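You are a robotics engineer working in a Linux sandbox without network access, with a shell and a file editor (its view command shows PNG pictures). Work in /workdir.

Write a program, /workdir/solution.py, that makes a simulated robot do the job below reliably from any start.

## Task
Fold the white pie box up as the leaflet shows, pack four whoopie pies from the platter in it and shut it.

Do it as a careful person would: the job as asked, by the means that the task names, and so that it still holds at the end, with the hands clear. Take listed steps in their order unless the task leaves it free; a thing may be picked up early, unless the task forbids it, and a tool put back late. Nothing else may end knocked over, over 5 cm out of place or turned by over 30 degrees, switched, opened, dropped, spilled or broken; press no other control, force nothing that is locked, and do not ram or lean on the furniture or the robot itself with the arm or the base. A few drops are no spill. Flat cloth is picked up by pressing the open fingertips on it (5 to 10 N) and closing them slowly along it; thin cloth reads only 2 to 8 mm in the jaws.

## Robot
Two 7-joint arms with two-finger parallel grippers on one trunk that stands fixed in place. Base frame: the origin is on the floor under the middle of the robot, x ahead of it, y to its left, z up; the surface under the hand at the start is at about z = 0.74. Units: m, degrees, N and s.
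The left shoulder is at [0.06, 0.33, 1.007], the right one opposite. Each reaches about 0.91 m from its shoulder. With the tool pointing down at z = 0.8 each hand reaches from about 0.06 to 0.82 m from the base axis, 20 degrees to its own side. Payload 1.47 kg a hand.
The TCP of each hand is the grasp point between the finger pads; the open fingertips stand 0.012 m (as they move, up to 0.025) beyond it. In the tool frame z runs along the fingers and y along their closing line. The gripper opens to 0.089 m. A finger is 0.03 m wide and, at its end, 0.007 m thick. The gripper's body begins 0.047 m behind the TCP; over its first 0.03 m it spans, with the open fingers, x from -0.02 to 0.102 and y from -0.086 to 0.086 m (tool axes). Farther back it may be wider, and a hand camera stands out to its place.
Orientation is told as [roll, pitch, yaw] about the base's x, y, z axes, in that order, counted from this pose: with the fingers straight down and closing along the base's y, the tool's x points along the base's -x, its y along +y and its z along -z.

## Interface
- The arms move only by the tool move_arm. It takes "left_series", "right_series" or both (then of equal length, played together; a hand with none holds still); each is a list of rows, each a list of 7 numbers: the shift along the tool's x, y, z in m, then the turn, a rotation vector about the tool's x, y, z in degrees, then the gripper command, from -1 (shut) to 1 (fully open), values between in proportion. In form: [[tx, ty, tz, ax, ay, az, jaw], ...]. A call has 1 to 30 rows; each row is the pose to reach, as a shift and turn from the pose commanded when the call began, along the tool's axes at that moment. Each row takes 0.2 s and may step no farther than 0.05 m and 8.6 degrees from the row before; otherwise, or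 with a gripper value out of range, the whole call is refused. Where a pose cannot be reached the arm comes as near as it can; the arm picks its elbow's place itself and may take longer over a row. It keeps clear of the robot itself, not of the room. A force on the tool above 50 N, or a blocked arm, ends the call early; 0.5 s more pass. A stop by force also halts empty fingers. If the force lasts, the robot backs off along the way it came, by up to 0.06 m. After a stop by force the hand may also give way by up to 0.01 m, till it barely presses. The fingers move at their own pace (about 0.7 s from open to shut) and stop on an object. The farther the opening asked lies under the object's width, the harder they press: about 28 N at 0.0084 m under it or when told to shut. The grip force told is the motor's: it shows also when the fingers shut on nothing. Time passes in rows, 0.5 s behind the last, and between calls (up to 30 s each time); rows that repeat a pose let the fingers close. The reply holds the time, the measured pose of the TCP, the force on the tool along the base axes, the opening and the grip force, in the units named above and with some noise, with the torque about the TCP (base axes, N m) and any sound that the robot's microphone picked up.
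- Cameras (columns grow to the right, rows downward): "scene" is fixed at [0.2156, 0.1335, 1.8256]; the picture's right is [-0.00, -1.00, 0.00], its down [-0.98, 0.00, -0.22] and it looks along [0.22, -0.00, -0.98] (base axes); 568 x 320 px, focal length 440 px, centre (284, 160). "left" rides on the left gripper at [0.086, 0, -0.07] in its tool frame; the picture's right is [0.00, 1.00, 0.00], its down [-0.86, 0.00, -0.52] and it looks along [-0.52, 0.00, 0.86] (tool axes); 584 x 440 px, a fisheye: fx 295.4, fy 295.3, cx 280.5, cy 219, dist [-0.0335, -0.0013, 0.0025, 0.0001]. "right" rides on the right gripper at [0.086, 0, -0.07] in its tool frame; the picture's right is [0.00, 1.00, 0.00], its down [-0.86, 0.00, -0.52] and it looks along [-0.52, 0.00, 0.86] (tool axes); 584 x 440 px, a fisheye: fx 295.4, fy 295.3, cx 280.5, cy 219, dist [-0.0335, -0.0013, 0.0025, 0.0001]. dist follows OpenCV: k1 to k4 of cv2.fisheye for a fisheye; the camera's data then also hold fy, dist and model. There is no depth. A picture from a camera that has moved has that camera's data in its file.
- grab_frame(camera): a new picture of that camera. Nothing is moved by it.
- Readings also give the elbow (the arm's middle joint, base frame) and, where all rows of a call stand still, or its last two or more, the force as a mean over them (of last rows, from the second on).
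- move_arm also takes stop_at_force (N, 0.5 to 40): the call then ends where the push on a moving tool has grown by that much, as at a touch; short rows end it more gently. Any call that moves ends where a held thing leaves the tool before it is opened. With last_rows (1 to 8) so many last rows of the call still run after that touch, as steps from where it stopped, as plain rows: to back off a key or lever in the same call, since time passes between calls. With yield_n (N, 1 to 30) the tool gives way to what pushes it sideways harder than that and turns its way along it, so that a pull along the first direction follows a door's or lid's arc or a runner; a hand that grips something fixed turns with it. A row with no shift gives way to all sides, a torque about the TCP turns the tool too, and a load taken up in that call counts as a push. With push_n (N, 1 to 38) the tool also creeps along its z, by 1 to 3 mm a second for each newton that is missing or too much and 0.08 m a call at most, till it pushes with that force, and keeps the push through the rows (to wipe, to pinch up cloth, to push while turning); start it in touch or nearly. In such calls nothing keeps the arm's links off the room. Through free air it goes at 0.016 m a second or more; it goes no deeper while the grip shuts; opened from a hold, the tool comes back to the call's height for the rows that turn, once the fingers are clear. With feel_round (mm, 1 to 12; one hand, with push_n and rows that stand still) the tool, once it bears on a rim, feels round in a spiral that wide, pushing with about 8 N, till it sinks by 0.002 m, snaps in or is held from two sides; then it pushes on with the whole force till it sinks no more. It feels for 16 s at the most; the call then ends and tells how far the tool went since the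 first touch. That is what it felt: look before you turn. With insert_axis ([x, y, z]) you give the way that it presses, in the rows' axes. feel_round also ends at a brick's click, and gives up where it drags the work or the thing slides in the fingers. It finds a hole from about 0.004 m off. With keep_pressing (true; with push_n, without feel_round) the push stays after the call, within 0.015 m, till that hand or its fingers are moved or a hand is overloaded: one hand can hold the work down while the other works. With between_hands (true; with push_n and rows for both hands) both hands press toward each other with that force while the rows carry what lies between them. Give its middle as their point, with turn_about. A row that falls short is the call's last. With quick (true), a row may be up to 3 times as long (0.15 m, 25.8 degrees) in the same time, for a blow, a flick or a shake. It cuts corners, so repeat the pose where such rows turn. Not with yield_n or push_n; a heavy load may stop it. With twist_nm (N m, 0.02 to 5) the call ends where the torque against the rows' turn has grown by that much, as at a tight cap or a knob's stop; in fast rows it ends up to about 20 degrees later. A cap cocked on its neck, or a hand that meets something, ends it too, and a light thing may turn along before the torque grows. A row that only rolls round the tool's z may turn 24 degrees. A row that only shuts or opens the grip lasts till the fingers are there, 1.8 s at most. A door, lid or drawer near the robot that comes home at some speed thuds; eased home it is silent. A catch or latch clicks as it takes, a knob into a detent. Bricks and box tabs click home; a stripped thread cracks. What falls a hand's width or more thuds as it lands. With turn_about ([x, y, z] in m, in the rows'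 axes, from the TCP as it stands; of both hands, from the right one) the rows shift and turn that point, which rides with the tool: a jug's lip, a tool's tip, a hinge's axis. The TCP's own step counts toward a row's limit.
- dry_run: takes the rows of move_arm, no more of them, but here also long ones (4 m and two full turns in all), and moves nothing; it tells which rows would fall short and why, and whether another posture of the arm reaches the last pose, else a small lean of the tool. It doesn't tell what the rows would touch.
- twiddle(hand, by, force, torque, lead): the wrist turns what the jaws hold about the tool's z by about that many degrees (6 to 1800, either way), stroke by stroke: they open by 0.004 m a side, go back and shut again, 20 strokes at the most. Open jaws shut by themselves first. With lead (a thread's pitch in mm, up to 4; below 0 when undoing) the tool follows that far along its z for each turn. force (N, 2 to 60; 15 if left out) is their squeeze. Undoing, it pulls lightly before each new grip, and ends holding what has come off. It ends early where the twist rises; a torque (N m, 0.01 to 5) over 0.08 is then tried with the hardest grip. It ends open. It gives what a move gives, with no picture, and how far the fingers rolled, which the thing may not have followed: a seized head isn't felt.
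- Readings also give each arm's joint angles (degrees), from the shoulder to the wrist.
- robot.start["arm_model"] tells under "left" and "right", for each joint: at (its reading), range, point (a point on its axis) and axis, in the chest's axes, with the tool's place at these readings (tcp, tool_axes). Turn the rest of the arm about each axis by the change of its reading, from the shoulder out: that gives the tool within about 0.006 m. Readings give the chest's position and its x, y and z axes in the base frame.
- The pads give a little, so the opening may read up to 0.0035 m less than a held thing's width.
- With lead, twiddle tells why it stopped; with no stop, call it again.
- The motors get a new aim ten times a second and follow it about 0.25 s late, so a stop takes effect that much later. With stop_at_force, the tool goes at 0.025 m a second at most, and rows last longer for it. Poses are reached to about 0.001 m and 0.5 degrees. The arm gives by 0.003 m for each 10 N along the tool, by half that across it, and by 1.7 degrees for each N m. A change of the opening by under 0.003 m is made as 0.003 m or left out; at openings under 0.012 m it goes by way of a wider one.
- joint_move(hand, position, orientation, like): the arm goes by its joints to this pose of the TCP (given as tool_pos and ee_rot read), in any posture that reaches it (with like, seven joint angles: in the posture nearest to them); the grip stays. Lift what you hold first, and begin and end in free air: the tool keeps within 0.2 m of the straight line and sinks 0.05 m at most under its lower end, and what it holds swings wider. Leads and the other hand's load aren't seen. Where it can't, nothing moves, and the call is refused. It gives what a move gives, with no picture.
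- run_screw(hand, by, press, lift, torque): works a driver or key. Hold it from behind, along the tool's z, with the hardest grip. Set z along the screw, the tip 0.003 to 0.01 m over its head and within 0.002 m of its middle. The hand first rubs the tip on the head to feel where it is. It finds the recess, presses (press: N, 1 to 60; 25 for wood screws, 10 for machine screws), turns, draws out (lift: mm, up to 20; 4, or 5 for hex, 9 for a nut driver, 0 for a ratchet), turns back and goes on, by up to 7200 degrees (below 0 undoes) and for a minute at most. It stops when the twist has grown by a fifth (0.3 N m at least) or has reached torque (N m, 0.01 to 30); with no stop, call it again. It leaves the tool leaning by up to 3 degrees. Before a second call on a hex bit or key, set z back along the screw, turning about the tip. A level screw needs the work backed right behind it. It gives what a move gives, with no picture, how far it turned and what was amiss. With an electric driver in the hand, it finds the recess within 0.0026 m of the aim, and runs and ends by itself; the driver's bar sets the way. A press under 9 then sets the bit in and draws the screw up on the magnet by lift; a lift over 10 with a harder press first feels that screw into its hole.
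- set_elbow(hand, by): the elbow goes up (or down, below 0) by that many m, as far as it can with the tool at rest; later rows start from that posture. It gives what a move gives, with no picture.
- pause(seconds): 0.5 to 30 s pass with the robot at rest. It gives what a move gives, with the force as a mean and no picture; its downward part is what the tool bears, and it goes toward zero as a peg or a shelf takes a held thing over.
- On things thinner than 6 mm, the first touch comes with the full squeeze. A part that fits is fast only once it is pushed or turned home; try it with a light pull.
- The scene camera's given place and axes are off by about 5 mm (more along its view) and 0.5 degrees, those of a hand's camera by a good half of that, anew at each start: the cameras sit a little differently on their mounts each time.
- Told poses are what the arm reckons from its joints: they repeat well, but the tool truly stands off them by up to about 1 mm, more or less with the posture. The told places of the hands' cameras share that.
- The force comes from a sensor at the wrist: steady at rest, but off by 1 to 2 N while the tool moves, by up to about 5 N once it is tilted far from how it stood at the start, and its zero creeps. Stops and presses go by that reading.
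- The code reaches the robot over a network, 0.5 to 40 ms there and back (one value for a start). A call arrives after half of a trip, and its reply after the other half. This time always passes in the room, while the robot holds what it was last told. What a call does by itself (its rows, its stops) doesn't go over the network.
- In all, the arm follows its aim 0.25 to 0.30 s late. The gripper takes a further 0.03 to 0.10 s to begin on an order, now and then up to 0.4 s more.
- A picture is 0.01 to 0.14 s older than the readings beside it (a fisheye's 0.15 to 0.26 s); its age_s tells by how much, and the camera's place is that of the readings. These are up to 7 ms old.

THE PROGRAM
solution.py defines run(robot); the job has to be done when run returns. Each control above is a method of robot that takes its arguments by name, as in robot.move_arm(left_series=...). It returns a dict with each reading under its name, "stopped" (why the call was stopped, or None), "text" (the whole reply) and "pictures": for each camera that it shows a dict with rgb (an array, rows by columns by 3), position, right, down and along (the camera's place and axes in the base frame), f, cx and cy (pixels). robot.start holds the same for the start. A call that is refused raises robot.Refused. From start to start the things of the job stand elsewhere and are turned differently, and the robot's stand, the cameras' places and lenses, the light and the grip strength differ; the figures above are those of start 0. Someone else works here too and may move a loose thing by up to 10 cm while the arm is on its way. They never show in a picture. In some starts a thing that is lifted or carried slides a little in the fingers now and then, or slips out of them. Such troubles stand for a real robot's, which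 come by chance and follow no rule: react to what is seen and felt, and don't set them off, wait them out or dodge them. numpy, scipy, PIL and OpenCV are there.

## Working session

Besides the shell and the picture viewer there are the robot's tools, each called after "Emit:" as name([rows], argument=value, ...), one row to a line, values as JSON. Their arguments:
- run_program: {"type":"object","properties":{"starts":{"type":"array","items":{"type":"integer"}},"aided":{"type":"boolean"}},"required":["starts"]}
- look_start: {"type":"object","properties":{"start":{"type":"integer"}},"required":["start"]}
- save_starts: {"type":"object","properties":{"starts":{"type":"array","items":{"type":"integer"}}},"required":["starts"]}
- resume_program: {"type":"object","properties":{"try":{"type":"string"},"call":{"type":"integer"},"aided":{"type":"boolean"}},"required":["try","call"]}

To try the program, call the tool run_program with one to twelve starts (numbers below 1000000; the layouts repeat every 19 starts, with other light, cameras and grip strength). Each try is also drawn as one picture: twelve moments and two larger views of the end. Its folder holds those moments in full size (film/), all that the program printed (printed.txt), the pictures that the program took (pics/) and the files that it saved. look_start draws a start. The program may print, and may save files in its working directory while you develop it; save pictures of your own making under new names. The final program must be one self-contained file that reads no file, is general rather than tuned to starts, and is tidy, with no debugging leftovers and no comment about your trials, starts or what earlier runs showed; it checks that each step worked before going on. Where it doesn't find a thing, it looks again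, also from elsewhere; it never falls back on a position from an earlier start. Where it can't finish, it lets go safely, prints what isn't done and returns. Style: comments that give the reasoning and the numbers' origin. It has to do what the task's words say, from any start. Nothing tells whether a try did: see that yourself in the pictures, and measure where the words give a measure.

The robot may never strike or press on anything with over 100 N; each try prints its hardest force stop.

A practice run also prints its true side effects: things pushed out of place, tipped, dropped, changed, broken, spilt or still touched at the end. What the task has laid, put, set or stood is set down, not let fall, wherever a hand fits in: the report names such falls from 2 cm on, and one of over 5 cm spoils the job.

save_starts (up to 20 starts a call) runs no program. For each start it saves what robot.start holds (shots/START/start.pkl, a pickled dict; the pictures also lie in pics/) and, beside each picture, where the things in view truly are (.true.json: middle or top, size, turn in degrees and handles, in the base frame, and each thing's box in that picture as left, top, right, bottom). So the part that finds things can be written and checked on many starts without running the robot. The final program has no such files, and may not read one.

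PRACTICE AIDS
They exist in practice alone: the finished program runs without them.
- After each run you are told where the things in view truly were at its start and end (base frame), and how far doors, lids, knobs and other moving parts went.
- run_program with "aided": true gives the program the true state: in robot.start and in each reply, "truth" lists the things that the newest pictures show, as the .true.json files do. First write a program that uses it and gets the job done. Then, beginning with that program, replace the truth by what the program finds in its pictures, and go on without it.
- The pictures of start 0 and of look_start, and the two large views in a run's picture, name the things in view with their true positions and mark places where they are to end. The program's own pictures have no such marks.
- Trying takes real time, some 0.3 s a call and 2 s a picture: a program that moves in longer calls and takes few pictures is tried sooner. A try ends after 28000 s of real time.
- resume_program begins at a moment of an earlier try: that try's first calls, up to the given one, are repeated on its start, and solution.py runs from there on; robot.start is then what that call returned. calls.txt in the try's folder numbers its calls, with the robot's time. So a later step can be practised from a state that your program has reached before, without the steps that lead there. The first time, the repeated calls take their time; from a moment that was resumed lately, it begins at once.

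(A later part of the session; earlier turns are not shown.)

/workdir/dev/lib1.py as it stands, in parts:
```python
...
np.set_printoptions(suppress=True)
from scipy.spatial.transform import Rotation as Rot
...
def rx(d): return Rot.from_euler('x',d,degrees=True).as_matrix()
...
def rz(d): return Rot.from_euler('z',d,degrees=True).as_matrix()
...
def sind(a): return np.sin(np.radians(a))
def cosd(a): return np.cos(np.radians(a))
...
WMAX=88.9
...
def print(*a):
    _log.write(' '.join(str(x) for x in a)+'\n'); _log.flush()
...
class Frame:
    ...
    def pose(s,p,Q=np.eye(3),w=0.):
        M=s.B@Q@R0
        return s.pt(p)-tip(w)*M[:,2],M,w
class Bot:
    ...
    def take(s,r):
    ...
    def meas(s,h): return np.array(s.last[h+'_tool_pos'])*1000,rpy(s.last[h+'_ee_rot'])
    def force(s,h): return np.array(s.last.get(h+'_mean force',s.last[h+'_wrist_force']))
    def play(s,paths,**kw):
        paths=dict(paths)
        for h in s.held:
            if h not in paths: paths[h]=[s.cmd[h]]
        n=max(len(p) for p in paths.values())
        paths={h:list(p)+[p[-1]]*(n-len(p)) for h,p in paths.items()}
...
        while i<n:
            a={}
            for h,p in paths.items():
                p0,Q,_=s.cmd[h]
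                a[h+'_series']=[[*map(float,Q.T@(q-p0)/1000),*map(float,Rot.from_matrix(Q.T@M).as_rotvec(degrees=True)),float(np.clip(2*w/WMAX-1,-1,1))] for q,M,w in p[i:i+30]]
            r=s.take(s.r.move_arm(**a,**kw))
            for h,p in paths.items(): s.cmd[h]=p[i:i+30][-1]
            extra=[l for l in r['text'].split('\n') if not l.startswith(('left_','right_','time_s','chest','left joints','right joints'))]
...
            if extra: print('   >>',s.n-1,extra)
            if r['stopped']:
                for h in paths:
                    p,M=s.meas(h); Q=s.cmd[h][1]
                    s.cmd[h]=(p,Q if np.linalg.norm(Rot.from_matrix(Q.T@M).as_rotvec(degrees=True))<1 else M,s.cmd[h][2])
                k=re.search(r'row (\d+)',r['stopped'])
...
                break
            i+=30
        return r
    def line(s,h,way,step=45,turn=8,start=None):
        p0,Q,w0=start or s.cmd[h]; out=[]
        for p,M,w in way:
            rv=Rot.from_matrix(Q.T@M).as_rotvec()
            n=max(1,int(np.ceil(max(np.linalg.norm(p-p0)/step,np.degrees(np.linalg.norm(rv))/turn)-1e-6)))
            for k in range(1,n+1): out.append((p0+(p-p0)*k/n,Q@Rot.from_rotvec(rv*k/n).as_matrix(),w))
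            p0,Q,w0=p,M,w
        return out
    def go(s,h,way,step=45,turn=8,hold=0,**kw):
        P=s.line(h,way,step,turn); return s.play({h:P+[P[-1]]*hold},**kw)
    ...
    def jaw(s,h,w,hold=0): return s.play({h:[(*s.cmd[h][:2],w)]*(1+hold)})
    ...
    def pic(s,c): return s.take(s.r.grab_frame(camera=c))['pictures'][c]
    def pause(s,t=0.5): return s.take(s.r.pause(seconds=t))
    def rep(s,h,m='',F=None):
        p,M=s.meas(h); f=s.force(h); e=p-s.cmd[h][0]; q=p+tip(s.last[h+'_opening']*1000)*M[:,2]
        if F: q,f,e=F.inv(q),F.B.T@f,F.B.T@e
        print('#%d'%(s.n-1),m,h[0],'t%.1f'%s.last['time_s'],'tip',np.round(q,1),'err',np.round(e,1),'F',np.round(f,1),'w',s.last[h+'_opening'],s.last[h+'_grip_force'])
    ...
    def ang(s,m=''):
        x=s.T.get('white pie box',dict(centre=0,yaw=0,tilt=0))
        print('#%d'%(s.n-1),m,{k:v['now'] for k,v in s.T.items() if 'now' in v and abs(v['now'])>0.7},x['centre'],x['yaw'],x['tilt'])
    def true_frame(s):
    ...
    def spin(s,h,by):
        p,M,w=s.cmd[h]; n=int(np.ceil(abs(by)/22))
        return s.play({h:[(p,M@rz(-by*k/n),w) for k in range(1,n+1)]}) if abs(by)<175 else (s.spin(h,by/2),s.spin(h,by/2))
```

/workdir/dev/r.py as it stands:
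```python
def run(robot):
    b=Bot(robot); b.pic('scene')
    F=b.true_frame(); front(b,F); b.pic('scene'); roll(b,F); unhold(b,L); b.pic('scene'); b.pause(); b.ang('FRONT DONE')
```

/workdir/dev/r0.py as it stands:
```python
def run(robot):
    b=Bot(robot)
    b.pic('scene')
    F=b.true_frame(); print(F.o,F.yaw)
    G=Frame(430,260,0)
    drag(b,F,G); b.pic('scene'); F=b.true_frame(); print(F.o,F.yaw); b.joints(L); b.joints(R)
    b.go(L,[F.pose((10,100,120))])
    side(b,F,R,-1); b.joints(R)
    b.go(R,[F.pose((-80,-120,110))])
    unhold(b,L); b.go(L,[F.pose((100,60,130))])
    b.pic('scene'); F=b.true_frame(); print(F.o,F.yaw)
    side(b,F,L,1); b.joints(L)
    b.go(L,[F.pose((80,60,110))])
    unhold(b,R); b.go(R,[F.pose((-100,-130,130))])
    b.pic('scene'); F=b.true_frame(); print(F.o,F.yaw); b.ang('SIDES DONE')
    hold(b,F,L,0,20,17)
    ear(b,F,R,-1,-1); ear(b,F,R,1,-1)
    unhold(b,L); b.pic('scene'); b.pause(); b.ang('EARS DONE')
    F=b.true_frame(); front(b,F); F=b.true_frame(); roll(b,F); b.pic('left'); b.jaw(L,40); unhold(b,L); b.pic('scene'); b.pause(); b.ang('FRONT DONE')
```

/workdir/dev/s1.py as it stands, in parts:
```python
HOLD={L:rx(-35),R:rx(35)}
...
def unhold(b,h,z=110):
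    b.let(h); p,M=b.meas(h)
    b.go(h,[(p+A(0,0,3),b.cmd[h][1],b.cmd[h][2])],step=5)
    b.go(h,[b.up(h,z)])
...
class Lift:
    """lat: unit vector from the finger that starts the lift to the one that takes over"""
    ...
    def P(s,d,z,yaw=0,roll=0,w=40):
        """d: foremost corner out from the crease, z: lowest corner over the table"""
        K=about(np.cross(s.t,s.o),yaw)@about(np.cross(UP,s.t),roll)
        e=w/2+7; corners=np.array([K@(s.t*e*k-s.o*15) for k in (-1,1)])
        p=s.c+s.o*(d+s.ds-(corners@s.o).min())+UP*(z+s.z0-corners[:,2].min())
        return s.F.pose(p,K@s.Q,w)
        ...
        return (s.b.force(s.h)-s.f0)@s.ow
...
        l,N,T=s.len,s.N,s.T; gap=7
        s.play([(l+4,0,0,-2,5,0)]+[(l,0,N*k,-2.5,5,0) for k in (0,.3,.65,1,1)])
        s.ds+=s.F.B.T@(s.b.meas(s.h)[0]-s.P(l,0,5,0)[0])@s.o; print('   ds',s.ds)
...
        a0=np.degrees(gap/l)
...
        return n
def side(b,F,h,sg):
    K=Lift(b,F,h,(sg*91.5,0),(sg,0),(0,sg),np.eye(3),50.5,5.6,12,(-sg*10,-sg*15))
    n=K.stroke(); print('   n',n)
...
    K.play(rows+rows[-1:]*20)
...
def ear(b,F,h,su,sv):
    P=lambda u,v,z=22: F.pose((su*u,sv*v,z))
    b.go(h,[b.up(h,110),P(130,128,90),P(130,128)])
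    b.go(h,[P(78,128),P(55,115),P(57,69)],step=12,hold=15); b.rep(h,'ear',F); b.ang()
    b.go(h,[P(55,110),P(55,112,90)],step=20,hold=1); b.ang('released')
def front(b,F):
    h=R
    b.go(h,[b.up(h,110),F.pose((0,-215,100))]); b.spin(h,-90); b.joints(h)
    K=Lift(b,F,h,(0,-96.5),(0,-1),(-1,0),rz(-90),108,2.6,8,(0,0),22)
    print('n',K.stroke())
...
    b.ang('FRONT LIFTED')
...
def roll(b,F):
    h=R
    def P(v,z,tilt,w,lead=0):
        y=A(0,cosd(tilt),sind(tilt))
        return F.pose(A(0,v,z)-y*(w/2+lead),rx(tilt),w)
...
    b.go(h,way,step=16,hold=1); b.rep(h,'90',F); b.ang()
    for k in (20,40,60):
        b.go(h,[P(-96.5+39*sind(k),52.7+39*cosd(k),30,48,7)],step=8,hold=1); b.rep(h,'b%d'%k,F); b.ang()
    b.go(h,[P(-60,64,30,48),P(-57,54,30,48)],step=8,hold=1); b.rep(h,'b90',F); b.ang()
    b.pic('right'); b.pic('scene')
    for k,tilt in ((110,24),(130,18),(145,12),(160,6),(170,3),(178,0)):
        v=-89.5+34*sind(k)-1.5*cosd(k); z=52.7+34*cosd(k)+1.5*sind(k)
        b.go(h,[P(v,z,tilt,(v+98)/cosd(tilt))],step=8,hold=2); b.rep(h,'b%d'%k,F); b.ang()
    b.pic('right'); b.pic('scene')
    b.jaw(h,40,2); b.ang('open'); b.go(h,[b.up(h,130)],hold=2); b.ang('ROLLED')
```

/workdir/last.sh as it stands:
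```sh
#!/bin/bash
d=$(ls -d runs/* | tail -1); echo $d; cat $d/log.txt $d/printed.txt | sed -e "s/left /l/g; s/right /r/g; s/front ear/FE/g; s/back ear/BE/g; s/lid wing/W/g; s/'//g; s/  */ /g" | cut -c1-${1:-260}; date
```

Emit:
run_program(starts=[0], aided=true)

```text
start 0: the program ran to its end; ended at 150 s after 95 calls; force stops 0; side effects: none; picture: runs/022_start0/film.png
truly, at the start (base frame, m): white pie box middle [0.443, 0.244, 0.741], turned -5.0 degrees; whoopie pie middle [0.549, -0.105, 0.766], turned 172.0 degrees; white pie box inside top [0.443, 0.246, 0.743], turned -5.0 degrees; whoopie pie middle [0.598, -0.183, 0.766], turned 102.0 degrees; whoopie pie middle [0.476, -0.151, 0.766], turned -118.0 degrees; whoopie pie middle [0.525, -0.229, 0.766], turned 32.0 degrees; white pie box front wall middle [0.431, 0.122, 0.741], turned to -0.0 degrees (shut 90.0, open 0.0); white pie box wall top middle [0.428, 0.093, 0.741], turned to -0.0 degrees (shut 90.0, open 0.0); platter middle [0.537, -0.167, 0.746], turned 32.0 degrees; white pie box inner wall middle [0.426, 0.065, 0.741], turned to 0.0 degrees (shut 90.0, open 0.0); white pie box right front ear middle [0.548, 0.111, 0.741], turned to -0.0 degrees (shut 90.0, open 0.0); white pie box left front ear middle [0.315, 0.133, 0.741], turned to -0.0 degrees (shut 90.0, open 0.0); white pie box right side middle [0.559, 0.233, 0.741], turned to 0.0 degrees (shut 90.0, open 0.0); white pie box left side middle [0.326, 0.255, 0.741], turned to 0.0 degrees (shut 90.0, open 0.0); white pie box back wall middle [0.454, 0.366, 0.741], turned to -0.0 degrees (shut 90.0, open 0.0); leaflet middle [0.745, 0.223, 0.873], turned -92.0 degrees
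truly, at the end (base frame, m): white pie box middle [0.433, 0.26, 0.742], turned -1.0 degrees; whoopie pie middle [0.549, -0.105, 0.766], turned 172.0 degrees; white pie box inside top [0.433, 0.262, 0.743], turned -1.0 degrees; whoopie pie middle [0.598, -0.183, 0.766], turned 102.0 degrees; whoopie pie middle [0.476, -0.151, 0.766], turned -118.0 degrees; whoopie pie middle [0.525, -0.229, 0.766], turned 32.0 degrees; white pie box inner wall middle [0.43, 0.134, 0.815], turned to 1.5 degrees (shut 90.0, open 0.0); white pie box wall top middle [0.43, 0.134, 0.787], turned to 32.3 degrees (shut 90.0, open 0.0); white pie box front wall middle [0.43, 0.149, 0.763], turned to 55.4 degrees (shut 90.0, open 0.0); white pie box left front ear middle [0.362, 0.166, 0.773], turned to 85.5 degrees (shut 90.0, open 0.0); white pie box right front ear middle [0.503, 0.16, 0.775], turned to 79.1 degrees (shut 90.0, open 0.0); white pie box left side middle [0.336, 0.262, 0.767], turned to 76.9 degrees (shut 90.0, open 0.0); white pie box right side middle [0.533, 0.258, 0.766], turned to 70.9 degrees (shut 90.0, open 0.0); white pie box back wall middle [0.436, 0.382, 0.742], turned to -0.0 degrees (shut 90.0, open 0.0); white pie box right back ear middle [0.536, 0.38, 0.765], turned to -1.1 degrees (shut 90.0, open 0.0); white pie box left back ear middle [0.329, 0.382, 0.764], turned to -20.5 degrees (shut 90.0, open 0.0)
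truly, parts that move: white pie box front wall turns from 90 (shut) to 0 (open) degrees: -0 at the start, -0 to 98.4 on the way, 55.4 at the end; white pie box wall top turns from 90 (shut) to 0 (open) degrees: -0 at the start, -0 to 62.5 on the way, 32.3 at the end; white pie box inner wall turns from 90 (shut) to 0 (open) degrees: 0 at the start, 0 to 13.3 on the way, 1.5 at the end; white pie box right front ear turns from 90 (shut) to 0 (open) degrees: -0 at the start, -1.4 to 141 on the way, 79.1 at the end; white pie box left front ear turns from 90 (shut) to 0 (open) degrees: -0 at the start, -51.9 to 146.6 on the way, 85.5 at the end; white pie box right side turns from 90 (shut) to 0 (open) degrees: 0 at the start, 0 to 132.7 on the way, 70.9 at the end; white pie box left side turns from 90 (shut) to 0 (open) degrees: 0 at the start, 0 to 152.9 on the way, 76.9 at the end; white pie box back wall turns from 90 (shut) to 0 (open) degrees: -0 at the start, -0 to 0.1 on the way, -0 at the end
```

```bash
cd /workdir && ./last.sh
```

```text
runs/022_start0
[443. 244. 740.] -5.494279586942186
#3 touch l t4.4 tip [ 0. 209.8 3.5] err [0. 0. 0.] F [-0.2 0.5 1.2] w 0.0 22.6
#4 touch r t5.7 tip [ 0.3 -125.7 2.8] err [0. 0. 0.] F [ 0.1 -0.5 0.8] w 0.0 22.2
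[432.66666667 258.33333333 740. ] -1.484014675662106
 l[60.4, -37.5, -75.3, 136.9, -42.1, 61.6, -168.2]
 r[85.0, 34.6, -42.5, 91.8, 25.1, 63.5, -144.1]
#10 table r t13.2 tip [-168.3 -0.2 0.4] err [0. 0. 0.] F [ 0.2 -0.2 0.2] w 0.0402 0.1
#13 press l t17.8 tip [443. 273.3 744.2] err [ 3.7 -0.8 7.6] F [ 1. 2.1 19.7] w 0.0 22.2
#14 lift r t19.5 tip [-158.6 -0.5 0.5] err [-10. 2.3 0.4] F [-10. 0.6 2.2] w 0.0402 0.1
#14 {} [0.433, 0.258, 0.741] -1.0 0
 ds -0.9901734861910191
#15 lift r t21.6 tip [-157.9 -0.3 4.2] err [-11. 1.3 -3.1] F [-10.2 0.7 -1.6] w 0.0402 0.2
#15 {lside: 7.5} [0.433, 0.258, 0.741] -1.0 0
#16 lift r t23.3 tip [-158.7 -1.9 3.6] err [-11.5 -0.3 -3.7] F [-12.8 -3.6 0.1] w 0.0406 1.4
#16 {lside: 7.1} [0.433, 0.258, 0.741] -1.0 0
#17 lift r t24.9 tip [-155.2 -1.8 17.7] err [-13.1 0.5 -3.6] F [-14.5 -3.5 -0.2] w 0.0406 1.3
#17 {lside: 23.1} [0.433, 0.258, 0.741] -1.0 0
#18 lift r t27.1 tip [-131.1 -0.7 42. ] err [-4.6 0.9 0.9] F [-6.2 -1.3 3.4] w 0.0402 0.7
#18 {lside: 64.4} [0.433, 0.258, 0.741] -1.0 0
 n 6.374545130102279
#20 lift r t34.3 tip [-70.4 -0.1 20.7] err [-6.5 2.8 4. ] F [-8.4 -1. 6.9] w 0.0 22.2
#20 {lside: 152.9, lFE: -51.9, lBE: -51.8} [0.434, 0.259, 0.741] -2.0 0
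 HOLD LOST
 >> 21 [stopped in row 7 (rhand): the held thing lthe tool]
#21 lift r t36.5 tip [-114.5 -0.4 63.1] err [0. 0. 0.] F [ 0.1 -0.1 -0.2] w 0.0 20.0
#21 {lside: 87.0, lFE: -23.7, lBE: -23.7} [0.434, 0.259, 0.741] -2.0 0
 r[89.3, 47.8, -33.5, 77.9, 27.3, 62.6, -126.7]
[433.6 258.6 740. ] -1.5223884623848294
#28 table l t44.7 tip [168.6 0.5 1.2] err [0. 0. 0.] F [0.1 0.3 0.7] w 0.0402 0.2
#31 press r t50.6 tip [423.2 243.5 744.1] err [ 4.9 6.5 18.7] F [ 1.5 0.6 20.2] w 0.0 19.7
#32 lift l t52.3 tip [159.3 -0.2 1.5] err [6.2 0.7 4.8] F [10.7 0.5 4.3] w 0.0402 0.1
#32 {lside: 87.0, lFE: -23.7} [0.434, 0.259, 0.741] -2.0 0
 ds -0.5379029304084157
#33 lift l t54.4 tip [158.9 -0.5 5.2] err [5.2 0.8 2.1] F [10.4 -0.1 -0.5] w 0.0398 0.0
#33 {rside: 7.8, lside: 87.0, lFE: -23.7} [0.434, 0.259, 0.741] -2.0 0
#34 lift l t56.1 tip [159.1 1.6 5.1] err [5.3 2.9 1.9] F [10.9 3.7 -0.5] w 0.0406 0.9
#34 {rside: 7.7, lside: 87.0, lFE: -23.7} [0.434, 0.259, 0.741] -2.0 0
#35 lift l t57.6 tip [154.6 1.9 20.9] err [6.8 2.9 3.2] F [13.9 3.5 1.1] w 0.0406 1.2
#35 {rside: 26.4, lside: 87.0, lFE: -23.7} [0.434, 0.259, 0.741] -1.0 0
#36 lift l t59.8 tip [134.4 1.7 42.6] err [4.4 2.2 3.4] F [7.2 2.9 4.2] w 0.0406 0.8
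#36 {rside: 61.1, lside: 87.0, lFE: -23.7} [0.434, 0.259, 0.741] -1.0 0
 n 7.133696388188458
 HOLD LOST
 >> 37 [stopped in row 8 (lhand): the held thing lthe tool]
#37 lift l t62.1 tip [79.8 -0.3 33. ] err [0. 0. 0.] F [2.2 0.3 2.7] w 0.0 21.8
#37 {rside: 132.7, lside: 86.9, rFE: -1.4, rBE: -1.4, lFE: -23.7, lBE: -23.7} [0.433, 0.259, 0.741] -2.0 0
#38 lift l t64.3 tip [115.1 -0.1 90. ] err [-0.9 -0. -1.2] F [ 0.3 -0.1 0.2] w 0.0 21.5
#38 {lside: 86.9, rside: 70.7, lFE: -23.7, rFE: -1.1, rBE: -1.1, lBE: -23.7} [0.433, 0.259, 0.741] -1.0 0
 l[120.8, -42.3, -102.7, 117.3, -48.0, 61.8, -139.8]
[432.6 258.6 740. ] -1.5223884623848294
#43 SIDES DONE {rside: 70.7, rBE: -1.1, lFE: -23.7, lside: 86.9, rFE: -1.1, lBE: -23.7} [0.433, 0.259, 0.742] -1.0 0
#46 press l t73.6 tip [432.5 278.7 744.6] err [ 2. -0.3 5.1] F [ 2.2 0.6 13.8] w 0.0 21.1
#48 ear r t81.1 tip [-56.4 -68.9 20.9] err [ 0.5 0.1 -1.1] F [ 0.5 -0.2 0.1] w 0.0 20.4
#48 {lFE: 146.4, lside: 83.0, rside: 70.7, rBE: -1.1, lBE: -23.7, rFE: -1.1} [0.433, 0.259, 0.741] -1.0 0
#49 released {lFE: 82.3, lside: 81.6, rside: 70.7, rBE: -1.1, lBE: -23.7, rFE: -1.1} [0.433, 0.259, 0.741] -1.0 0
#51 ear r t91.4 tip [ 57.3 -69.3 21.5] err [ 0.3 -0.3 -0.5] F [-0.5 -0.2 0.1] w 0.0 20.4
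#51 {rFE: 141.0, rside: 68.8, lside: 81.6, lFE: 82.3, rBE: -1.1, lBE: -23.7} [0.433, 0.259, 0.741] -1.0 0
#52 released {rFE: 79.0, lside: 81.6, rside: 67.6, rBE: -1.1, lBE: -23.7, lFE: 82.3} [0.433, 0.259, 0.741] -1.0 0
#56 EARS DONE {rFE: 79.0, lside: 81.6, rside: 67.6, lFE: 82.3, rBE: -1.1, lBE: -23.7} [0.433, 0.259, 0.742] -1.0 0
 r[48.1, 17.2, -2.6, 113.0, 0.5, 49.8, -43.2]
#60 table r t102.2 tip [ 0.3 -230.4 0.2] err [0. 0. 0.] F [-0.3 0.2 0.6] w 0.0402 0.3
#63 press l t105.9 tip [431.8 259.6 744.4] err [ 2.7 -0.4 7. ] F [ 3.1 -0.1 16.6] w 0.0 21.6
#64 lift r t107.6 tip [ -0.3 -220.5 0.4] err [ 1. -3.7 -0.2] F [ 0.5 -5.9 2.7] w 0.0402 0.0
#64 {lside: 81.6, rside: 67.6, lFE: 82.3, rFE: 79.0, lBE: -23.7, rBE: -1.1} [0.433, 0.259, 0.741] -1.0 0
 ds -1.4228156098807745
#65 lift r t109.7 tip [ -0.1 -220. 3.8] err [ 0.9 -5. -1.9] F [ 1.7 -6.9 0.2] w 0.0402 0.5
#65 {inner wall: 1.1, wall top: 1.4, lside: 81.6, front wall: 2.4, rside: 67.6, lFE: 82.3, rFE: 79.0, lBE: -23.7, rBE: -1.1} [0.433, 0.259, 0.741] -1.0 0
#66 lift r t111.5 tip [ -2.2 -220.3 3.9] err [-1.2 -5.3 -1.8] F [-2.2 -8.8 2.6] w 0.0406 1.1
#66 {inner wall: 1.1, wall top: 1.4, lside: 81.6, front wall: 2.3, rside: 67.6, lFE: 82.3, rFE: 79.0, lBE: -23.7, rBE: -1.1} [0.433, 0.259, 0.741] -1.0 0
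#67 lift r t113.0 tip [ -2. -217.4 19.5] err [-1.2 -5. -2.9] F [-2.8 -9.1 0.9] w 0.0406 1.4
#67 {inner wall: 6.0, wall top: 6.6, lside: 81.6, front wall: 5.9, rside: 67.6, lFE: 82.3, rFE: 79.0, lBE: -23.7, rBE: -1.1} [0.433, 0.259, 0.741] -1.0 0
#68 lift r t118.1 tip [ -1.5 -164.7 90.4] err [-1. -0.4 -0.3] F [-0.8 -2.4 0.9] w 0.0402 0.2
#68 {inner wall: 9.9, wall top: 10.8, lside: 81.6, rside: 67.6, front wall: 51.6, lFE: 82.3, rFE: 79.0, lBE: -23.7, rBE: -1.1} [0.433, 0.259, 0.741] -1.0 0
n 2.6136069021773163
#69 lift r t120.2 tip [ -0.2 -228.2 41.9] err [-0.4 0.7 -0.1] F [0.2 0. 0. ] w 0.0402 0.0
#69 {inner wall: 1.4, wall top: 1.3, lside: 81.6, rside: 67.6, front wall: 22.6, lFE: 82.3, rFE: 79.0, lBE: -23.7, rBE: -1.1} [0.433, 0.259, 0.741] -1.0 0
#72 FRONT LIFTED {lside: 81.6, rside: 67.6, inner wall: 1.3, lFE: 82.3, front wall: 22.6, rFE: 79.0, wall top: 1.3, lBE: -23.7, rBE: -1.1} [0.433, 0.259, 0.741] -1.0 0
#75 90 r t129.8 tip [ 0.2 -124. 74.4] err [-0.1 -0.6 -0.1] F [ 0. -1.9 -1. ] w 0.048 0.1
#75 {inner wall: 4.8, wall top: 5.8, front wall: 87.3, lside: 81.5, lFE: 89.1, rFE: 88.4, rside: 67.5, lBE: -23.7, rBE: -1.1} [0.433, 0.259, 0.741] -1.0 0
#76 b20 r t130.9 tip [ -0.2 -110.7 73.8] err [-0.4 -0.6 -0.1] F [ 0.4 -2.6 -0.4] w 0.048 0.1
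#76 {inner wall: 7.4, wall top: 8.8, front wall: 92.0, lside: 81.3, lFE: 102.2, rFE: 95.2, rside: 67.5, lBE: -23.7, rBE: -1.1} [0.433, 0.259, 0.741] -1.0 0
#77 b40 r t132.1 tip [ 0.1 -97.8 70.2] err [-0.2 0.5 3. ] F [-0. -3. 4.] w 0.0488 0.8
#77 {inner wall: 12.5, wall top: 15.1, front wall: 94.3, rFE: 101.4, lside: 80.2, lFE: 122.8, rside: 67.5, rBE: -1.1, lBE: -23.7} [0.433, 0.259, 0.741] -1.0 0
#78 b60 r t133.2 tip [ 0. -88.9 60.2] err [-0.1 0.6 3.3] F [-0.5 -2.9 4.5] w 0.0488 0.9
#78 {wall top: 33.0, inner wall: 13.0, front wall: 96.8, rFE: 112.7, lFE: 135.2, lside: 78.3, rside: 68.2, rBE: -1.1, lBE: -23.7} [0.433, 0.259, 0.741] -1.0 0
#79 b90 r t134.7 tip [ 0.2 -75.6 50. ] err [-0. 2.1 7.6] F [-0.8 -2. 9.3] w 0.0499 3.0
#79 {wall top: 53.3, inner wall: 13.0, front wall: 98.4, rFE: 129.2, lFE: 146.6, lside: 78.2, rside: 73.4, rBE: -1.1, lBE: -23.5} [0.433, 0.259, 0.741] -1.0 0
#82 b110 r t136.4 tip [ 0.2 -71.9 49.4] err [ 0.1 5.3 15.3] F [-2.7 -2.3 19.2] w 0.0488 10.2
#82 {wall top: 58.0, inner wall: 13.0, front wall: 97.9, rFE: 132.7, lFE: 145.7, lside: 78.2, rside: 75.4, rBE: -1.1, lBE: -23.4} [0.433, 0.259, 0.741] -1.0 0
#83 b130 r t137.5 tip [ 0.2 -71.6 49.7] err [ 0. 8.1 22.2] F [-4.6 -3.2 28.1] w 0.0468 20.2
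#83 {wall top: 59.7, inner wall: 13.3, front wall: 97.8, rFE: 134.6, lFE: 144.8, lside: 78.2, rside: 76.4, rBE: -1.1, lBE: -23.4} [0.433, 0.259, 0.741] -1.0 0
#84 b145 r t138.8 tip [ 0.4 -73.4 49.2] err [-0. 9.5 25.3] F [-4.3 -1.4 31.6] w 0.0433 19.4
#84 {wall top: 62.5, inner wall: 12.2, front wall: 97.3, rFE: 135.9, lFE: 140.9, lside: 78.2, rside: 77.3, rBE: -1.1, lBE: -23.3} [0.433, 0.259, 0.741] -1.0 0
#85 b160 r t140.4 tip [ 2.8 -83.9 34. ] err [ 2.6 3.1 13.6] F [-0.4 -4.9 17.5] w 0.03 19.7
#85 {wall top: 56.1, inner wall: 1.7, front wall: 97.6, rFE: 131.9, lFE: 137.9, lside: 77.0, rside: 75.3, rBE: -1.1, lBE: -20.8} [0.433, 0.259, 0.741] -1.0 0
 HOLD LOST
 >> 86 [stopped in row 3 (rhand): the held thing lthe tool]
#86 b170 r t141.9 tip [ 2.9 -85. 35.1] err [0. 0. 0.] F [ 0. -1.5 17.1] w 0.03 18.8
#86 {wall top: 56.1, inner wall: 4.6, front wall: 96.1, rFE: 119.6, lFE: 125.1, lside: 76.9, rside: 74.5, rBE: -1.1, lBE: -20.5} [0.433, 0.26, 0.741] -1.0 0
#87 b178 r t143.4 tip [ 2.6 -85.6 34. ] err [ 2.3 6.4 15. ] F [ 0.5 -1.2 21.1] w 0.03 18.9
#87 {wall top: 62.2, inner wall: 1.6, front wall: 96.4, rFE: 123.0, lFE: 125.7, lside: 76.7, rside: 75.7, rBE: -1.1, lBE: -20.5} [0.433, 0.26, 0.742] -1.0 0
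#90 open {wall top: 54.7, inner wall: 4.5, front wall: 95.9, rFE: 117.7, lFE: 123.8, lside: 76.9, rside: 74.7, rBE: -1.1, lBE: -20.5} [0.433, 0.26, 0.741] -1.0 0
#91 ROLLED {inner wall: 1.5, wall top: 32.3, lside: 76.9, rside: 70.9, front wall: 55.4, lFE: 85.6, rFE: 79.1, rBE: -1.1, lBE: -20.5} [0.433, 0.26, 0.741] -1.0 0
#95 FRONT DONE {inner wall: 1.5, wall top: 32.3, front wall: 55.4, lFE: 85.5, rFE: 79.1, lside: 76.9, rside: 70.9, rBE: -1.1, lBE: -20.5} [0.433, 0.26, 0.742] -1.0 0
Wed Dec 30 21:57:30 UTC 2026
```

```bash
cd /workdir && python - <<'EOF'
s=open('dev/s1.py').read()
a=s.index('    def stroke('); e=s.index('def ear(')
s=s[:a]+'''    def stroke(s,top=88):
        l,N,T=s.len,s.N,s.T; gap=7
        s.play([(l+4,0,0,-2,5,0)]+[(l,0,N*k,-2.5,5,0) for k in (0,.3,.65,1,1)])
        s.ds+=s.F.B.T@(s.b.meas(s.h)[0]-s.P(l,0,5,0)[0])@s.o; print('   ds',s.ds)
        t=lambda a: T*np.interp(a,[0,14,60,90],[0,1,.75,.65])
        a0=np.degrees(gap/l)
        rows=[(l,0,N,t(a0*k)-1,5,8*k) for k in (.1,.25,.45,.65,.85,1)]
        rows+=[(l,0,N*.9,t(a0)-1,y,8) for y in (3,1,-1,-3,-5)]
        for a in np.r_[np.linspace(a0,30,int(l/10))[1:],np.arange(36,top+1,6.5)]:
            n=min(N*.9,1.25*t(a)/sind(a))
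            rows.append((l*cosd(a),l*sind(a)-np.interp(a,[25,88],[gap,gap+7]),n,max(-1,(t(a)-n*sind(a))/cosd(a)),-5,8))
        n=s.play(rows+rows[-1:])
        s.play([(l*cosd(a)+e,l*sind(a)-14,0,0,-5,8) for a,e in ((80,0),(70,0),(60,0),(50,1),(42,4),(38,8))])
        return n
def side(b,F,h,sg):
    K=Lift(b,F,h,(sg*91.5,0),(sg,0),(0,sg),np.eye(3),50.5,5.6,12,(-sg*10,-sg*15))
    n=K.stroke(); print('   n',n)
    K.play([(50,22,0,0,-2,4,0),(50,24,0,0)])
    rows=[(36,25,0,0),(26,30,2,0),(15,34,3,0),(5,34,4,0),(-5,34,4,0),(-13,34,4,-1),(-21,34,4,-2),(-28,33,4,-3),(-33,31,4,-3),(-36,29,4,-4)]
    K.play(rows+rows[-1:]*20)
    K.play([(s,z,0,0) for s,z in ((-33,32),(-28,38),(-15,46),(0,53),(10,60),(10,90))])
'''+s[e:]
a=s.index("    print('n',K.stroke())"); e=s.index('def roll')
s=s[:a]+'''    print('n',K.stroke())
    b.go(h,[F.pose((0,-225,110),rz(-90),48)]); b.spin(h,90)
    b.ang('FRONT LIFTED')
    unhold(b,L); b.jaw(L,44); b.spin(L,90); b.pic('scene'); b.pause(); b.ang('READY')
def pinch(b,F,h,u,v,Q,z=22):
    b.go(h,[F.pose((u*1.05,v,100),Q,44),F.pose((u*1.05,v,z),Q,44)])
    b.go(h,[F.pose((u,v,z),Q,20)],hold=1); b.go(h,[F.pose((u,v,z),Q,0)],hold=3); b.rep(h,'pinch',F); b.ang(); b.held.add(h)
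'''+s[e:]
a=s.index("    b.go(h,[P(-220,80,30,0,7)"); e=s.index("    b.go(h,way,step=16")
s=s[:a]+'''    pinch(b,F,L,91.5,35,rx(-30)@rz(90))
    b.go(h,[P(-200,110,30,48,7),P(-195,50,30,48,7)])
    way=[P(-96.5-90*cosd(a),90*sind(a),30,48,7) for a in (35,45,55,65,75,85,90)]
'''+s[e:]
open('dev/s1.py','w').write(s)
s=open('dev/r0.py').read()
s=s.replace("front(b,F); b.pic('scene'); roll(b,F); unhold(b,L);","front(b,F); F=b.true_frame(); roll(b,F); b.pic('left'); b.jaw(L,40); unhold(b,L);")
open('dev/r0.py','w').write(s)
s=open('dev/lib1.py').read()
a=s.index('    def play('); e=s.index('    def line(')
s=s[:a]+'''    def play(s,paths,**kw):
        paths=dict(paths)
        for h in s.held:
            if h not in paths: paths[h]=[s.cmd[h]]
        n=max(len(p) for p in paths.values())
        paths={h:list(p)+[p[-1]]*(n-len(p)) for h,p in paths.items()}
        i=0; again=0
        while i<n:
            a={}
            for h,p in paths.items():
                p0,Q,_=s.cmd[h]
                a[h+'_series']=[[*map(float,Q.T@(q-p0)/1000),*map(float,Rot.from_matrix(Q.T@M).as_rotvec(degrees=True)),float(np.clip(2*w/WMAX-1,-1,1))] for q,M,w in p[i:i+30]]
            r=s.take(s.r.move_arm(**a,**kw))
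            for h,p in paths.items(): s.cmd[h]=p[i:i+30][-1]
            extra=[l for l in r['text'].split('\\n') if not l.startswith(('left_','right_','time_s','chest','left joints','right joints'))]
            extra=[e[:300] for e in extra if 'as much as was asked' not in e]
            if extra: print('   >>',s.n-1,extra)
            if r['stopped']:
                for h in paths:
                    p,M=s.meas(h); Q=s.cmd[h][1]
                    s.cmd[h]=(p,Q if np.linalg.norm(Rot.from_matrix(Q.T@M).as_rotvec(degrees=True))<1 else M,s.cmd[h][2])
                k=re.search(r'row (\\d+)',r['stopped'])
                if 'held thing' in r['stopped'] and k and again<3: i+=int(k[1])-1; again+=1; print('   RESUME'); continue
                if s.held: print('   HOLD LOST',r['stopped']); s.held=set()
                break
            i+=30
        return r
'''+s[e:]
s=s.replace("import numpy as np\n","import numpy as np, re\n",1)
open('dev/lib1.py','w').write(s)
EOF
cat dev/lib1.py dev/s1.py dev/r0.py > solution.py
```

```text
(no output)
```

Emit:
run_program(starts=[0], aided=true)

```text
start 0: the program ran to its end; ended at 162 s after 100 calls; force stops 0; side effects: none; picture: runs/023_start0/film.png
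truly, at the start (base frame, m): white pie box middle [0.443, 0.244, 0.741], turned -5.0 degrees; whoopie pie middle [0.549, -0.105, 0.766], turned 172.0 degrees; white pie box inside top [0.443, 0.246, 0.743], turned -5.0 degrees; whoopie pie middle [0.598, -0.183, 0.766], turned 102.0 degrees; whoopie pie middle [0.476, -0.151, 0.766], turned -118.0 degrees; whoopie pie middle [0.525, -0.229, 0.766], turned 32.0 degrees; white pie box front wall middle [0.431, 0.122, 0.741], turned to -0.0 degrees (shut 90.0, open 0.0); white pie box wall top middle [0.428, 0.093, 0.741], turned to -0.0 degrees (shut 90.0, open 0.0); platter middle [0.537, -0.167, 0.746], turned 32.0 degrees; white pie box inner wall middle [0.426, 0.065, 0.741], turned to 0.0 degrees (shut 90.0, open 0.0); white pie box right front ear middle [0.548, 0.111, 0.741], turned to -0.0 degrees (shut 90.0, open 0.0); white pie box left front ear middle [0.315, 0.133, 0.741], turned to -0.0 degrees (shut 90.0, open 0.0); white pie box right side middle [0.559, 0.233, 0.741], turned to 0.0 degrees (shut 90.0, open 0.0); white pie box left side middle [0.326, 0.255, 0.741], turned to 0.0 degrees (shut 90.0, open 0.0); white pie box back wall middle [0.454, 0.366, 0.741], turned to -0.0 degrees (shut 90.0, open 0.0); leaflet middle [0.745, 0.223, 0.873], turned -92.0 degrees
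truly, at the end (base frame, m): white pie box middle [0.433, 0.259, 0.742], turned -1.0 degrees; whoopie pie middle [0.549, -0.105, 0.766], turned 172.0 degrees; white pie box inside top [0.433, 0.261, 0.743], turned -1.0 degrees; whoopie pie middle [0.598, -0.183, 0.766], turned 102.0 degrees; whoopie pie middle [0.476, -0.151, 0.766], turned -118.0 degrees; whoopie pie middle [0.525, -0.229, 0.766], turned 32.0 degrees; white pie box inner wall middle [0.431, 0.131, 0.813], turned to 6.0 degrees (shut 90.0, open 0.0); white pie box wall top middle [0.431, 0.131, 0.785], turned to 34.2 degrees (shut 90.0, open 0.0); white pie box right side middle [0.528, 0.258, 0.767], turned to 81.5 degrees (shut 90.0, open 0.0); white pie box front wall middle [0.431, 0.147, 0.762], turned to 51.5 degrees (shut 90.0, open 0.0); white pie box right back ear middle [0.533, 0.379, 0.766], turned to -5.2 degrees (shut 90.0, open 0.0); white pie box left front ear middle [0.364, 0.162, 0.771], turned to 80.5 degrees (shut 90.0, open 0.0); white pie box right front ear middle [0.498, 0.161, 0.771], turned to 82.2 degrees (shut 90.0, open 0.0); white pie box back wall middle [0.435, 0.381, 0.742], turned to -0.1 degrees (shut 90.0, open 0.0); white pie box left side middle [0.337, 0.261, 0.767], turned to 81.0 degrees (shut 90.0, open 0.0); white pie box left back ear middle [0.338, 0.382, 0.767], turned to -3.3 degrees (shut 90.0, open 0.0)
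truly, parts that move: white pie box front wall turns from 90 (shut) to 0 (open) degrees: -0 at the start, -0 to 90.8 on the way, 51.5 at the end; white pie box wall top turns from 90 (shut) to 0 (open) degrees: -0 at the start, -0 to 66.7 on the way, 34.2 at the end; white pie box inner wall turns from 90 (shut) to 0 (open) degrees: 0 at the start, 0 to 18 on the way, 6 at the end; white pie box right front ear turns from 90 (shut) to 0 (open) degrees: -0 at the start, -18.3 to 145.1 on the way, 82.2 at the end; white pie box left front ear turns from 90 (shut) to 0 (open) degrees: -0 at the start, -16.2 to 143.5 on the way, 80.5 at the end; white pie box right side turns from 90 (shut) to 0 (open) degrees: 0 at the start, 0 to 142.9 on the way, 81.5 at the end; white pie box left side turns from 90 (shut) to 0 (open) degrees: 0 at the start, 0 to 142 on the way, 81 at the end; white pie box back wall turns from 90 (shut) to 0 (open) degrees: -0 at the start, -0.3 to 0.2 on the way, -0.1 at the end
```

```bash
cd /workdir && ./last.sh
```

```text
runs/023_start0
[443. 244. 740.] -5.494279586942186
#3 touch l t4.4 tip [ -0.1 209. 3.4] err [0. 0. 0.] F [-0.3 0.5 1.5] w 0.0 22.6
#4 touch r t5.6 tip [ 0.7 -125.6 2.9] err [0. 0. 0.] F [ 0.2 -0.2 0.6] w 0.0 22.8
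[432. 258.66666667 740. ] -1.1873073157288265
 l[61.1, -37.5, -75.8, 136.4, -42.3, 61.9, -168.3]
 r[84.8, 34.8, -42.5, 91.5, 25.3, 63.7, -143.9]
#10 table r t13.2 tip [-168.2 1. 0.1] err [0. 0. 0.] F [ 0. -0.3 0.7] w 0.0402 0.0
#13 press l t17.7 tip [443.3 274.6 744.2] err [ 3.6 -0.7 7.6] F [ 2.1 -0.1 18.7] w 0.0 22.3
#14 lift r t19.4 tip [-158.5 -0.7 0.5] err [-9.9 2.1 0.7] F [-10. 0.6 2. ] w 0.0402 0.0
#14 {} [0.432, 0.259, 0.741] -1.0 0
 ds -1.0775982896859697
#15 lift r t25.0 tip [-108.1 -0.2 41. ] err [-2.8 0.8 0.8] F [-4.1 0. 1.7] w 0.0402 0.1
#15 {lside: 90.6} [0.433, 0.259, 0.741] -1.0 0
#16 lift r t26.7 tip [-155.6 -0.3 21. ] err [-0.2 -0.4 0.1] F [ 0.4 -0.1 0.2] w 0.0402 0.1
#16 {lside: 44.2} [0.433, 0.259, 0.741] -1.0 0
 n 4.1074080985546
#17 lift r t27.6 tip [-155.1 -0.9 24.1] err [ 0.2 -0.9 0. ] F [ 0.2 -0.1 -0.4] w 0.0 22.3
#17 {lside: 44.2} [0.433, 0.259, 0.741] -1.0 0
#18 lift r t34.1 tip [-72.6 -0.8 28.4] err [-6.2 1.2 1.8] F [-9.1 -2.4 4.6] w 0.0 21.7
#18 {lside: 142.0, lFE: -16.2, lBE: -16.2} [0.434, 0.26, 0.741] -1.0 0
#19 lift r t36.0 tip [-115.4 -0.7 90.8] err [ 0. -0.8 0.7] F [-0.1 -0.2 0. ] w 0.0 23.2
#19 {lside: 80.8, lBE: -3.3, lFE: -3.4} [0.434, 0.26, 0.741] -1.0 0
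 r[89.8, 45.4, -34.3, 77.3, 26.2, 65.1, -126.2]
[433.2 259.6 740. ] -1.0698482875637694
#26 table l t44.8 tip [169.3 1.1 1.2] err [0. 0. 0.] F [0.1 0.6 0.9] w 0.0402 0.1
#29 press r t50.7 tip [422.9 243.9 744.3] err [ 5. 6.4 18.6] F [ 0.6 0.1 21.2] w 0.0 22.4
#30 lift l t52.4 tip [159. 0.3 1.3] err [6. 1.1 4.6] F [11.9 0.6 3.4] w 0.0402 0.0
#30 {lside: 80.8, lFE: -3.4} [0.434, 0.26, 0.741] -1.0 0
 ds -0.7733433537140608
#31 lift l t57.9 tip [109.3 -0.8 41.1] err [ 2. -0.8 1.4] F [ 4.8 -0.1 2.6] w 0.0402 0.1
#31 {rside: 91.1, lside: 80.8, lFE: -3.4, lBE: -3.3} [0.433, 0.26, 0.741] -1.0 0
#32 lift l t59.7 tip [155.2 -0.2 21.5] err [-0.6 -0.4 -0.5] F [0.4 0.1 0.4] w 0.0402 0.1
#32 {rside: 44.5, lside: 80.8, lFE: -3.4} [0.433, 0.26, 0.741] -1.0 0
 n 4.714117710535032
#33 lift l t60.6 tip [155.8 0.7 25.1] err [-0. 0.6 -0.1] F [0.1 0.5 0. ] w 0.0 22.4
#33 {rside: 44.5, lside: 80.8, lFE: -3.4} [0.433, 0.26, 0.741] -1.0 0
#34 lift l t67.1 tip [71.2 -0.8 30.3] err [ 4.1 -1. 3.5] F [9.3 0.3 4.5] w 0.0 22.1
#34 {rside: 142.9, lside: 80.8, rFE: -18.3, rBE: -18.3, lFE: -3.4, lBE: -3.3} [0.433, 0.26, 0.741] -1.0 0
#35 lift l t68.8 tip [115.4 -0.5 91. ] err [-0.4 -0.6 -0.2] F [0.4 0.6 0.1] w 0.0 22.8
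#35 {rside: 81.2, lside: 80.8, lFE: -3.4, rFE: -5.2, rBE: -5.2, lBE: -3.3} [0.433, 0.26, 0.741] -1.0 0
 l[121.1, -40.9, -103.3, 117.4, -47.0, 61.3, -139.6]
[432.8 259.6 740. ] -1.0698482875637694
#40 SIDES DONE {rside: 81.2, rBE: -5.2, lFE: -3.4, lside: 80.8, rFE: -5.2, lBE: -3.3} [0.433, 0.26, 0.742] -1.0 0
#43 press l t78.7 tip [433.1 278.3 744.8] err [ 2.6 -0.3 5.5] F [ 1.8 1.8 14.2] w 0.0 22.8
#45 ear r t86.2 tip [-56.6 -68.9 22.5] err [0.3 0.1 0.5] F [ 0.3 -0.3 0.2] w 0.0 22.8
#45 {lFE: 143.5, lside: 78.2, rside: 81.2, lBE: -3.3, rBE: -5.2, rFE: -5.2} [0.433, 0.26, 0.741] -1.0 0
#46 released {lFE: 80.5, rside: 81.2, lside: 76.5, rBE: -5.2, lBE: -3.3, rFE: -5.2} [0.433, 0.26, 0.741] -1.0 0
#48 ear r t97.9 tip [ 57.6 -68.9 22.5] err [0.6 0.2 0.5] F [-0.4 -0.4 0.2] w 0.0 22.8
#48 {rFE: 145.1, rside: 77.5, lside: 76.5, lFE: 80.5, lBE: -3.3, rBE: -5.2} [0.433, 0.26, 0.741] -1.0 0
#49 released {rFE: 82.1, lside: 76.5, rside: 76.8, lBE: -3.3, rBE: -5.2, lFE: 80.5} [0.433, 0.26, 0.741] -1.0 0
#53 EARS DONE {rFE: 82.1, lside: 76.5, rside: 76.8, lFE: 80.5, lBE: -3.3, rBE: -5.2} [0.433, 0.26, 0.742] -1.0 0
 r[47.4, 17.5, -2.1, 112.2, 0.7, 50.5, -43.9]
#57 table r t108.5 tip [ 0.4 -230. 0.4] err [0. 0. 0.] F [ 0.1 -0.3 0.7] w 0.0402 0.0
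#60 press l t112.2 tip [432.7 259.3 744.1] err [ 3.1 -0.8 6.5] F [ 2.6 0.4 16.1] w 0.0 22.8
#61 lift r t113.9 tip [ -0.8 -220.4 0.5] err [ 0.6 -3.6 -0.3] F [ 1.1 -4.2 1.6] w 0.0402 0.5
#61 {lside: 76.5, rside: 76.8, rFE: 82.1, lFE: 80.5, lBE: -3.3, rBE: -5.2} [0.433, 0.26, 0.741] -1.0 0
 ds -1.5431358090067495
#62 lift r t120.5 tip [ -0.6 -115.2 97.8] err [-0.1 -0.4 -0.2] F [-1. -1.7 0.5] w 0.0402 0.8
#62 {inner wall: 6.5, wall top: 7.4, front wall: 84.4, lside: 76.5, rside: 76.8, lFE: 88.0, rFE: 88.0, lBE: -3.3, rBE: -5.2} [0.433, 0.26, 0.741] -1.0 0
#63 lift r t122.2 tip [ -0.6 -205.8 56.1] err [-0.6 -0.4 -0.5] F [ 0.1 0. -0.3] w 0.0402 0.1
#63 {inner wall: 1.4, wall top: 1.4, lside: 76.5, rside: 76.8, front wall: 39.5, rFE: 82.1, lFE: 80.5, lBE: -3.3, rBE: -5.2} [0.433, 0.26, 0.741] -1.0 0
n 1.4201426232071863
#65 FRONT LIFTED {lside: 76.5, rside: 76.8, inner wall: 1.4, wall top: 1.4, front wall: 39.5, rFE: 82.1, lFE: 80.5, lBE: -3.3, rBE: -5.2} [0.433, 0.26, 0.741] -1.0 0
#71 READY {inner wall: 1.4, rside: 76.8, wall top: 1.4, lside: 76.5, rFE: 82.1, lFE: 80.5, front wall: 39.4, lBE: -3.3, rBE: -5.2} [0.432, 0.26, 0.742] -1.0 0
#74 pinch l t134.4 tip [91.5 36.4 21.9] err [-0.1 1.4 0.1] F [0.4 1.7 1. ] w 0.0027 25.3
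#74 {rside: 89.8, rBE: -5.2, inner wall: 1.3, wall top: 1.3, rFE: 86.0, front wall: 38.2, lFE: 80.4, lside: 76.5} [0.433, 0.259, 0.742] 0.0 0
#76 90 r t139.5 tip [ -0.3 -123.8 74.5] err [-0.4 -0.4 0.1] F [-0.4 -1.8 -0.6] w 0.0476 0.2
#76 {inner wall: 3.6, rside: 89.8, wall top: 4.5, rBE: -5.2, front wall: 88.2, lFE: 89.1, rFE: 89.5, lside: 76.4} [0.433, 0.259, 0.742] -1.0 0
#77 b20 r t140.6 tip [ 0.1 -111.4 74.1] err [-0. -1.4 0.3] F [-1.1 -3.3 -0.4] w 0.0476 0.0
#77 {inner wall: 7.6, wall top: 9.2, rside: 89.9, front wall: 90.5, rBE: -5.2, lFE: 91.6, rFE: 90.1, lside: 76.4} [0.433, 0.26, 0.742] -1.0 0
#78 b40 r t141.7 tip [ 0.9 -98.1 70.3] err [0.8 0.1 3. ] F [-1.4 -3.5 3.3] w 0.0488 0.3
#78 {inner wall: 12.5, wall top: 16.6, rside: 89.9, front wall: 90.6, rBE: -5.2, rFE: 90.2, lFE: 92.9, lside: 76.4} [0.433, 0.261, 0.742] -1.0 0
#79 b60 r t142.8 tip [ 1.9 -89.1 61.7] err [1.8 0.4 4.7] F [-0.1 -2.7 5.1] w 0.0495 1.5
#79 {inner wall: 12.6, wall top: 26.8, rside: 89.9, front wall: 90.6, rBE: -5.2, rFE: 90.3, lFE: 94.7, lside: 76.5} [0.433, 0.261, 0.742] -1.0 0
#80 b90 r t144.3 tip [ 2.8 -77.9 49.6] err [2.6 0.1 7.1] F [-0.9 -5.3 9.2] w 0.0515 4.4
#80 {wall top: 42.7, inner wall: 12.2, front wall: 90.6, rside: 89.8, rFE: 92.9, rBE: -5.2, lFE: 99.0, lside: 77.9} [0.433, 0.261, 0.742] -1.0 0
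#83 b110 r t145.5 tip [ 3.5 -77.9 42.7] err [ 3.3 -0.2 8.9] F [-0.6 -7.1 11.8] w 0.0484 6.0
#83 {wall top: 52.3, inner wall: 11.8, front wall: 90.7, rside: 89.8, rFE: 96.0, rBE: -5.2, lFE: 101.9, lside: 79.4} [0.433, 0.261, 0.742] -1.0 0
#84 b130 r t147.1 tip [ 3.7 -81.4 34.7] err [ 3.5 -1.1 8.1] F [-0.7 -6.5 10.6] w 0.0417 6.7
#84 {wall top: 46.5, inner wall: 8.6, front wall: 90.7, rside: 89.8, rFE: 95.4, rBE: -5.2, lFE: 97.9, lside: 79.9} [0.433, 0.262, 0.742] -1.0 0
#85 b145 r t148.2 tip [ 3.5 -83.8 31.9] err [ 3.2 -0.3 9. ] F [-0.6 -6.6 11.9] w 0.0351 9.0
#85 {wall top: 47.8, inner wall: 18.0, front wall: 90.7, rside: 89.8, rFE: 95.2, lFE: 97.8, rBE: -5.2, lside: 80.7} [0.433, 0.262, 0.742] -1.0 0
 >> 86 [stopped in row 3 (rhand): the held thing lthe tool; the commanded pose is now the measured one]
 RESUME
#87 b160 r t150.4 tip [ 3.7 -85.4 30.7] err [ 3.5 1.7 10.1] F [-0.4 -5.6 15.9] w 0.0324 17.4
#87 {wall top: 58.5, inner wall: 13.3, front wall: 90.8, rside: 89.7, rFE: 98.0, lFE: 98.3, rBE: -5.2, lside: 82.9} [0.433, 0.263, 0.742] -1.0 0
#88 b170 r t151.5 tip [ 3.7 -86.6 30.1] err [ 3.5 3.2 10.5] F [ 0.9 -2.8 15.8] w 0.0328 17.0
#88 {wall top: 62.6, inner wall: 12.3, front wall: 90.8, rside: 89.7, rFE: 98.4, lFE: 98.6, rBE: -5.2, lside: 83.8} [0.433, 0.262, 0.742] -1.0 0
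 >> 89 [stopped in row 3 (rhand): the held thing lthe tool; the commanded pose is now the measured one]
 RESUME
#90 b178 r t153.5 tip [ 3.5 -88. 30.2] err [ 3.2 4.2 11.1] F [ 1.2 1.3 14.6] w 0.0328 17.9
#90 {wall top: 66.6, inner wall: 11.1, front wall: 90.0, rside: 89.8, rFE: 89.6, lFE: 97.5, rBE: -5.2, lside: 84.5} [0.433, 0.262, 0.742] -1.0 0
#93 open {wall top: 58.7, inner wall: 9.9, front wall: 90.5, rside: 89.8, rFE: 90.1, rBE: -5.2, lFE: 96.7, lside: 83.9} [0.433, 0.26, 0.742] -1.0 0
#94 ROLLED {rside: 89.8, inner wall: 6.0, rBE: -5.2, wall top: 34.2, front wall: 51.5, lFE: 80.5, rFE: 87.2, lside: 81.0} [0.433, 0.259, 0.742] -1.0 0
#100 FRONT DONE {inner wall: 6.0, wall top: 34.2, rside: 81.5, front wall: 51.5, rBE: -5.2, lFE: 80.5, rFE: 82.2, lside: 81.0, lBE: -3.3} [0.433, 0.259, 0.742] -1.0 0
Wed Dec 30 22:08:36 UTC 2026
```

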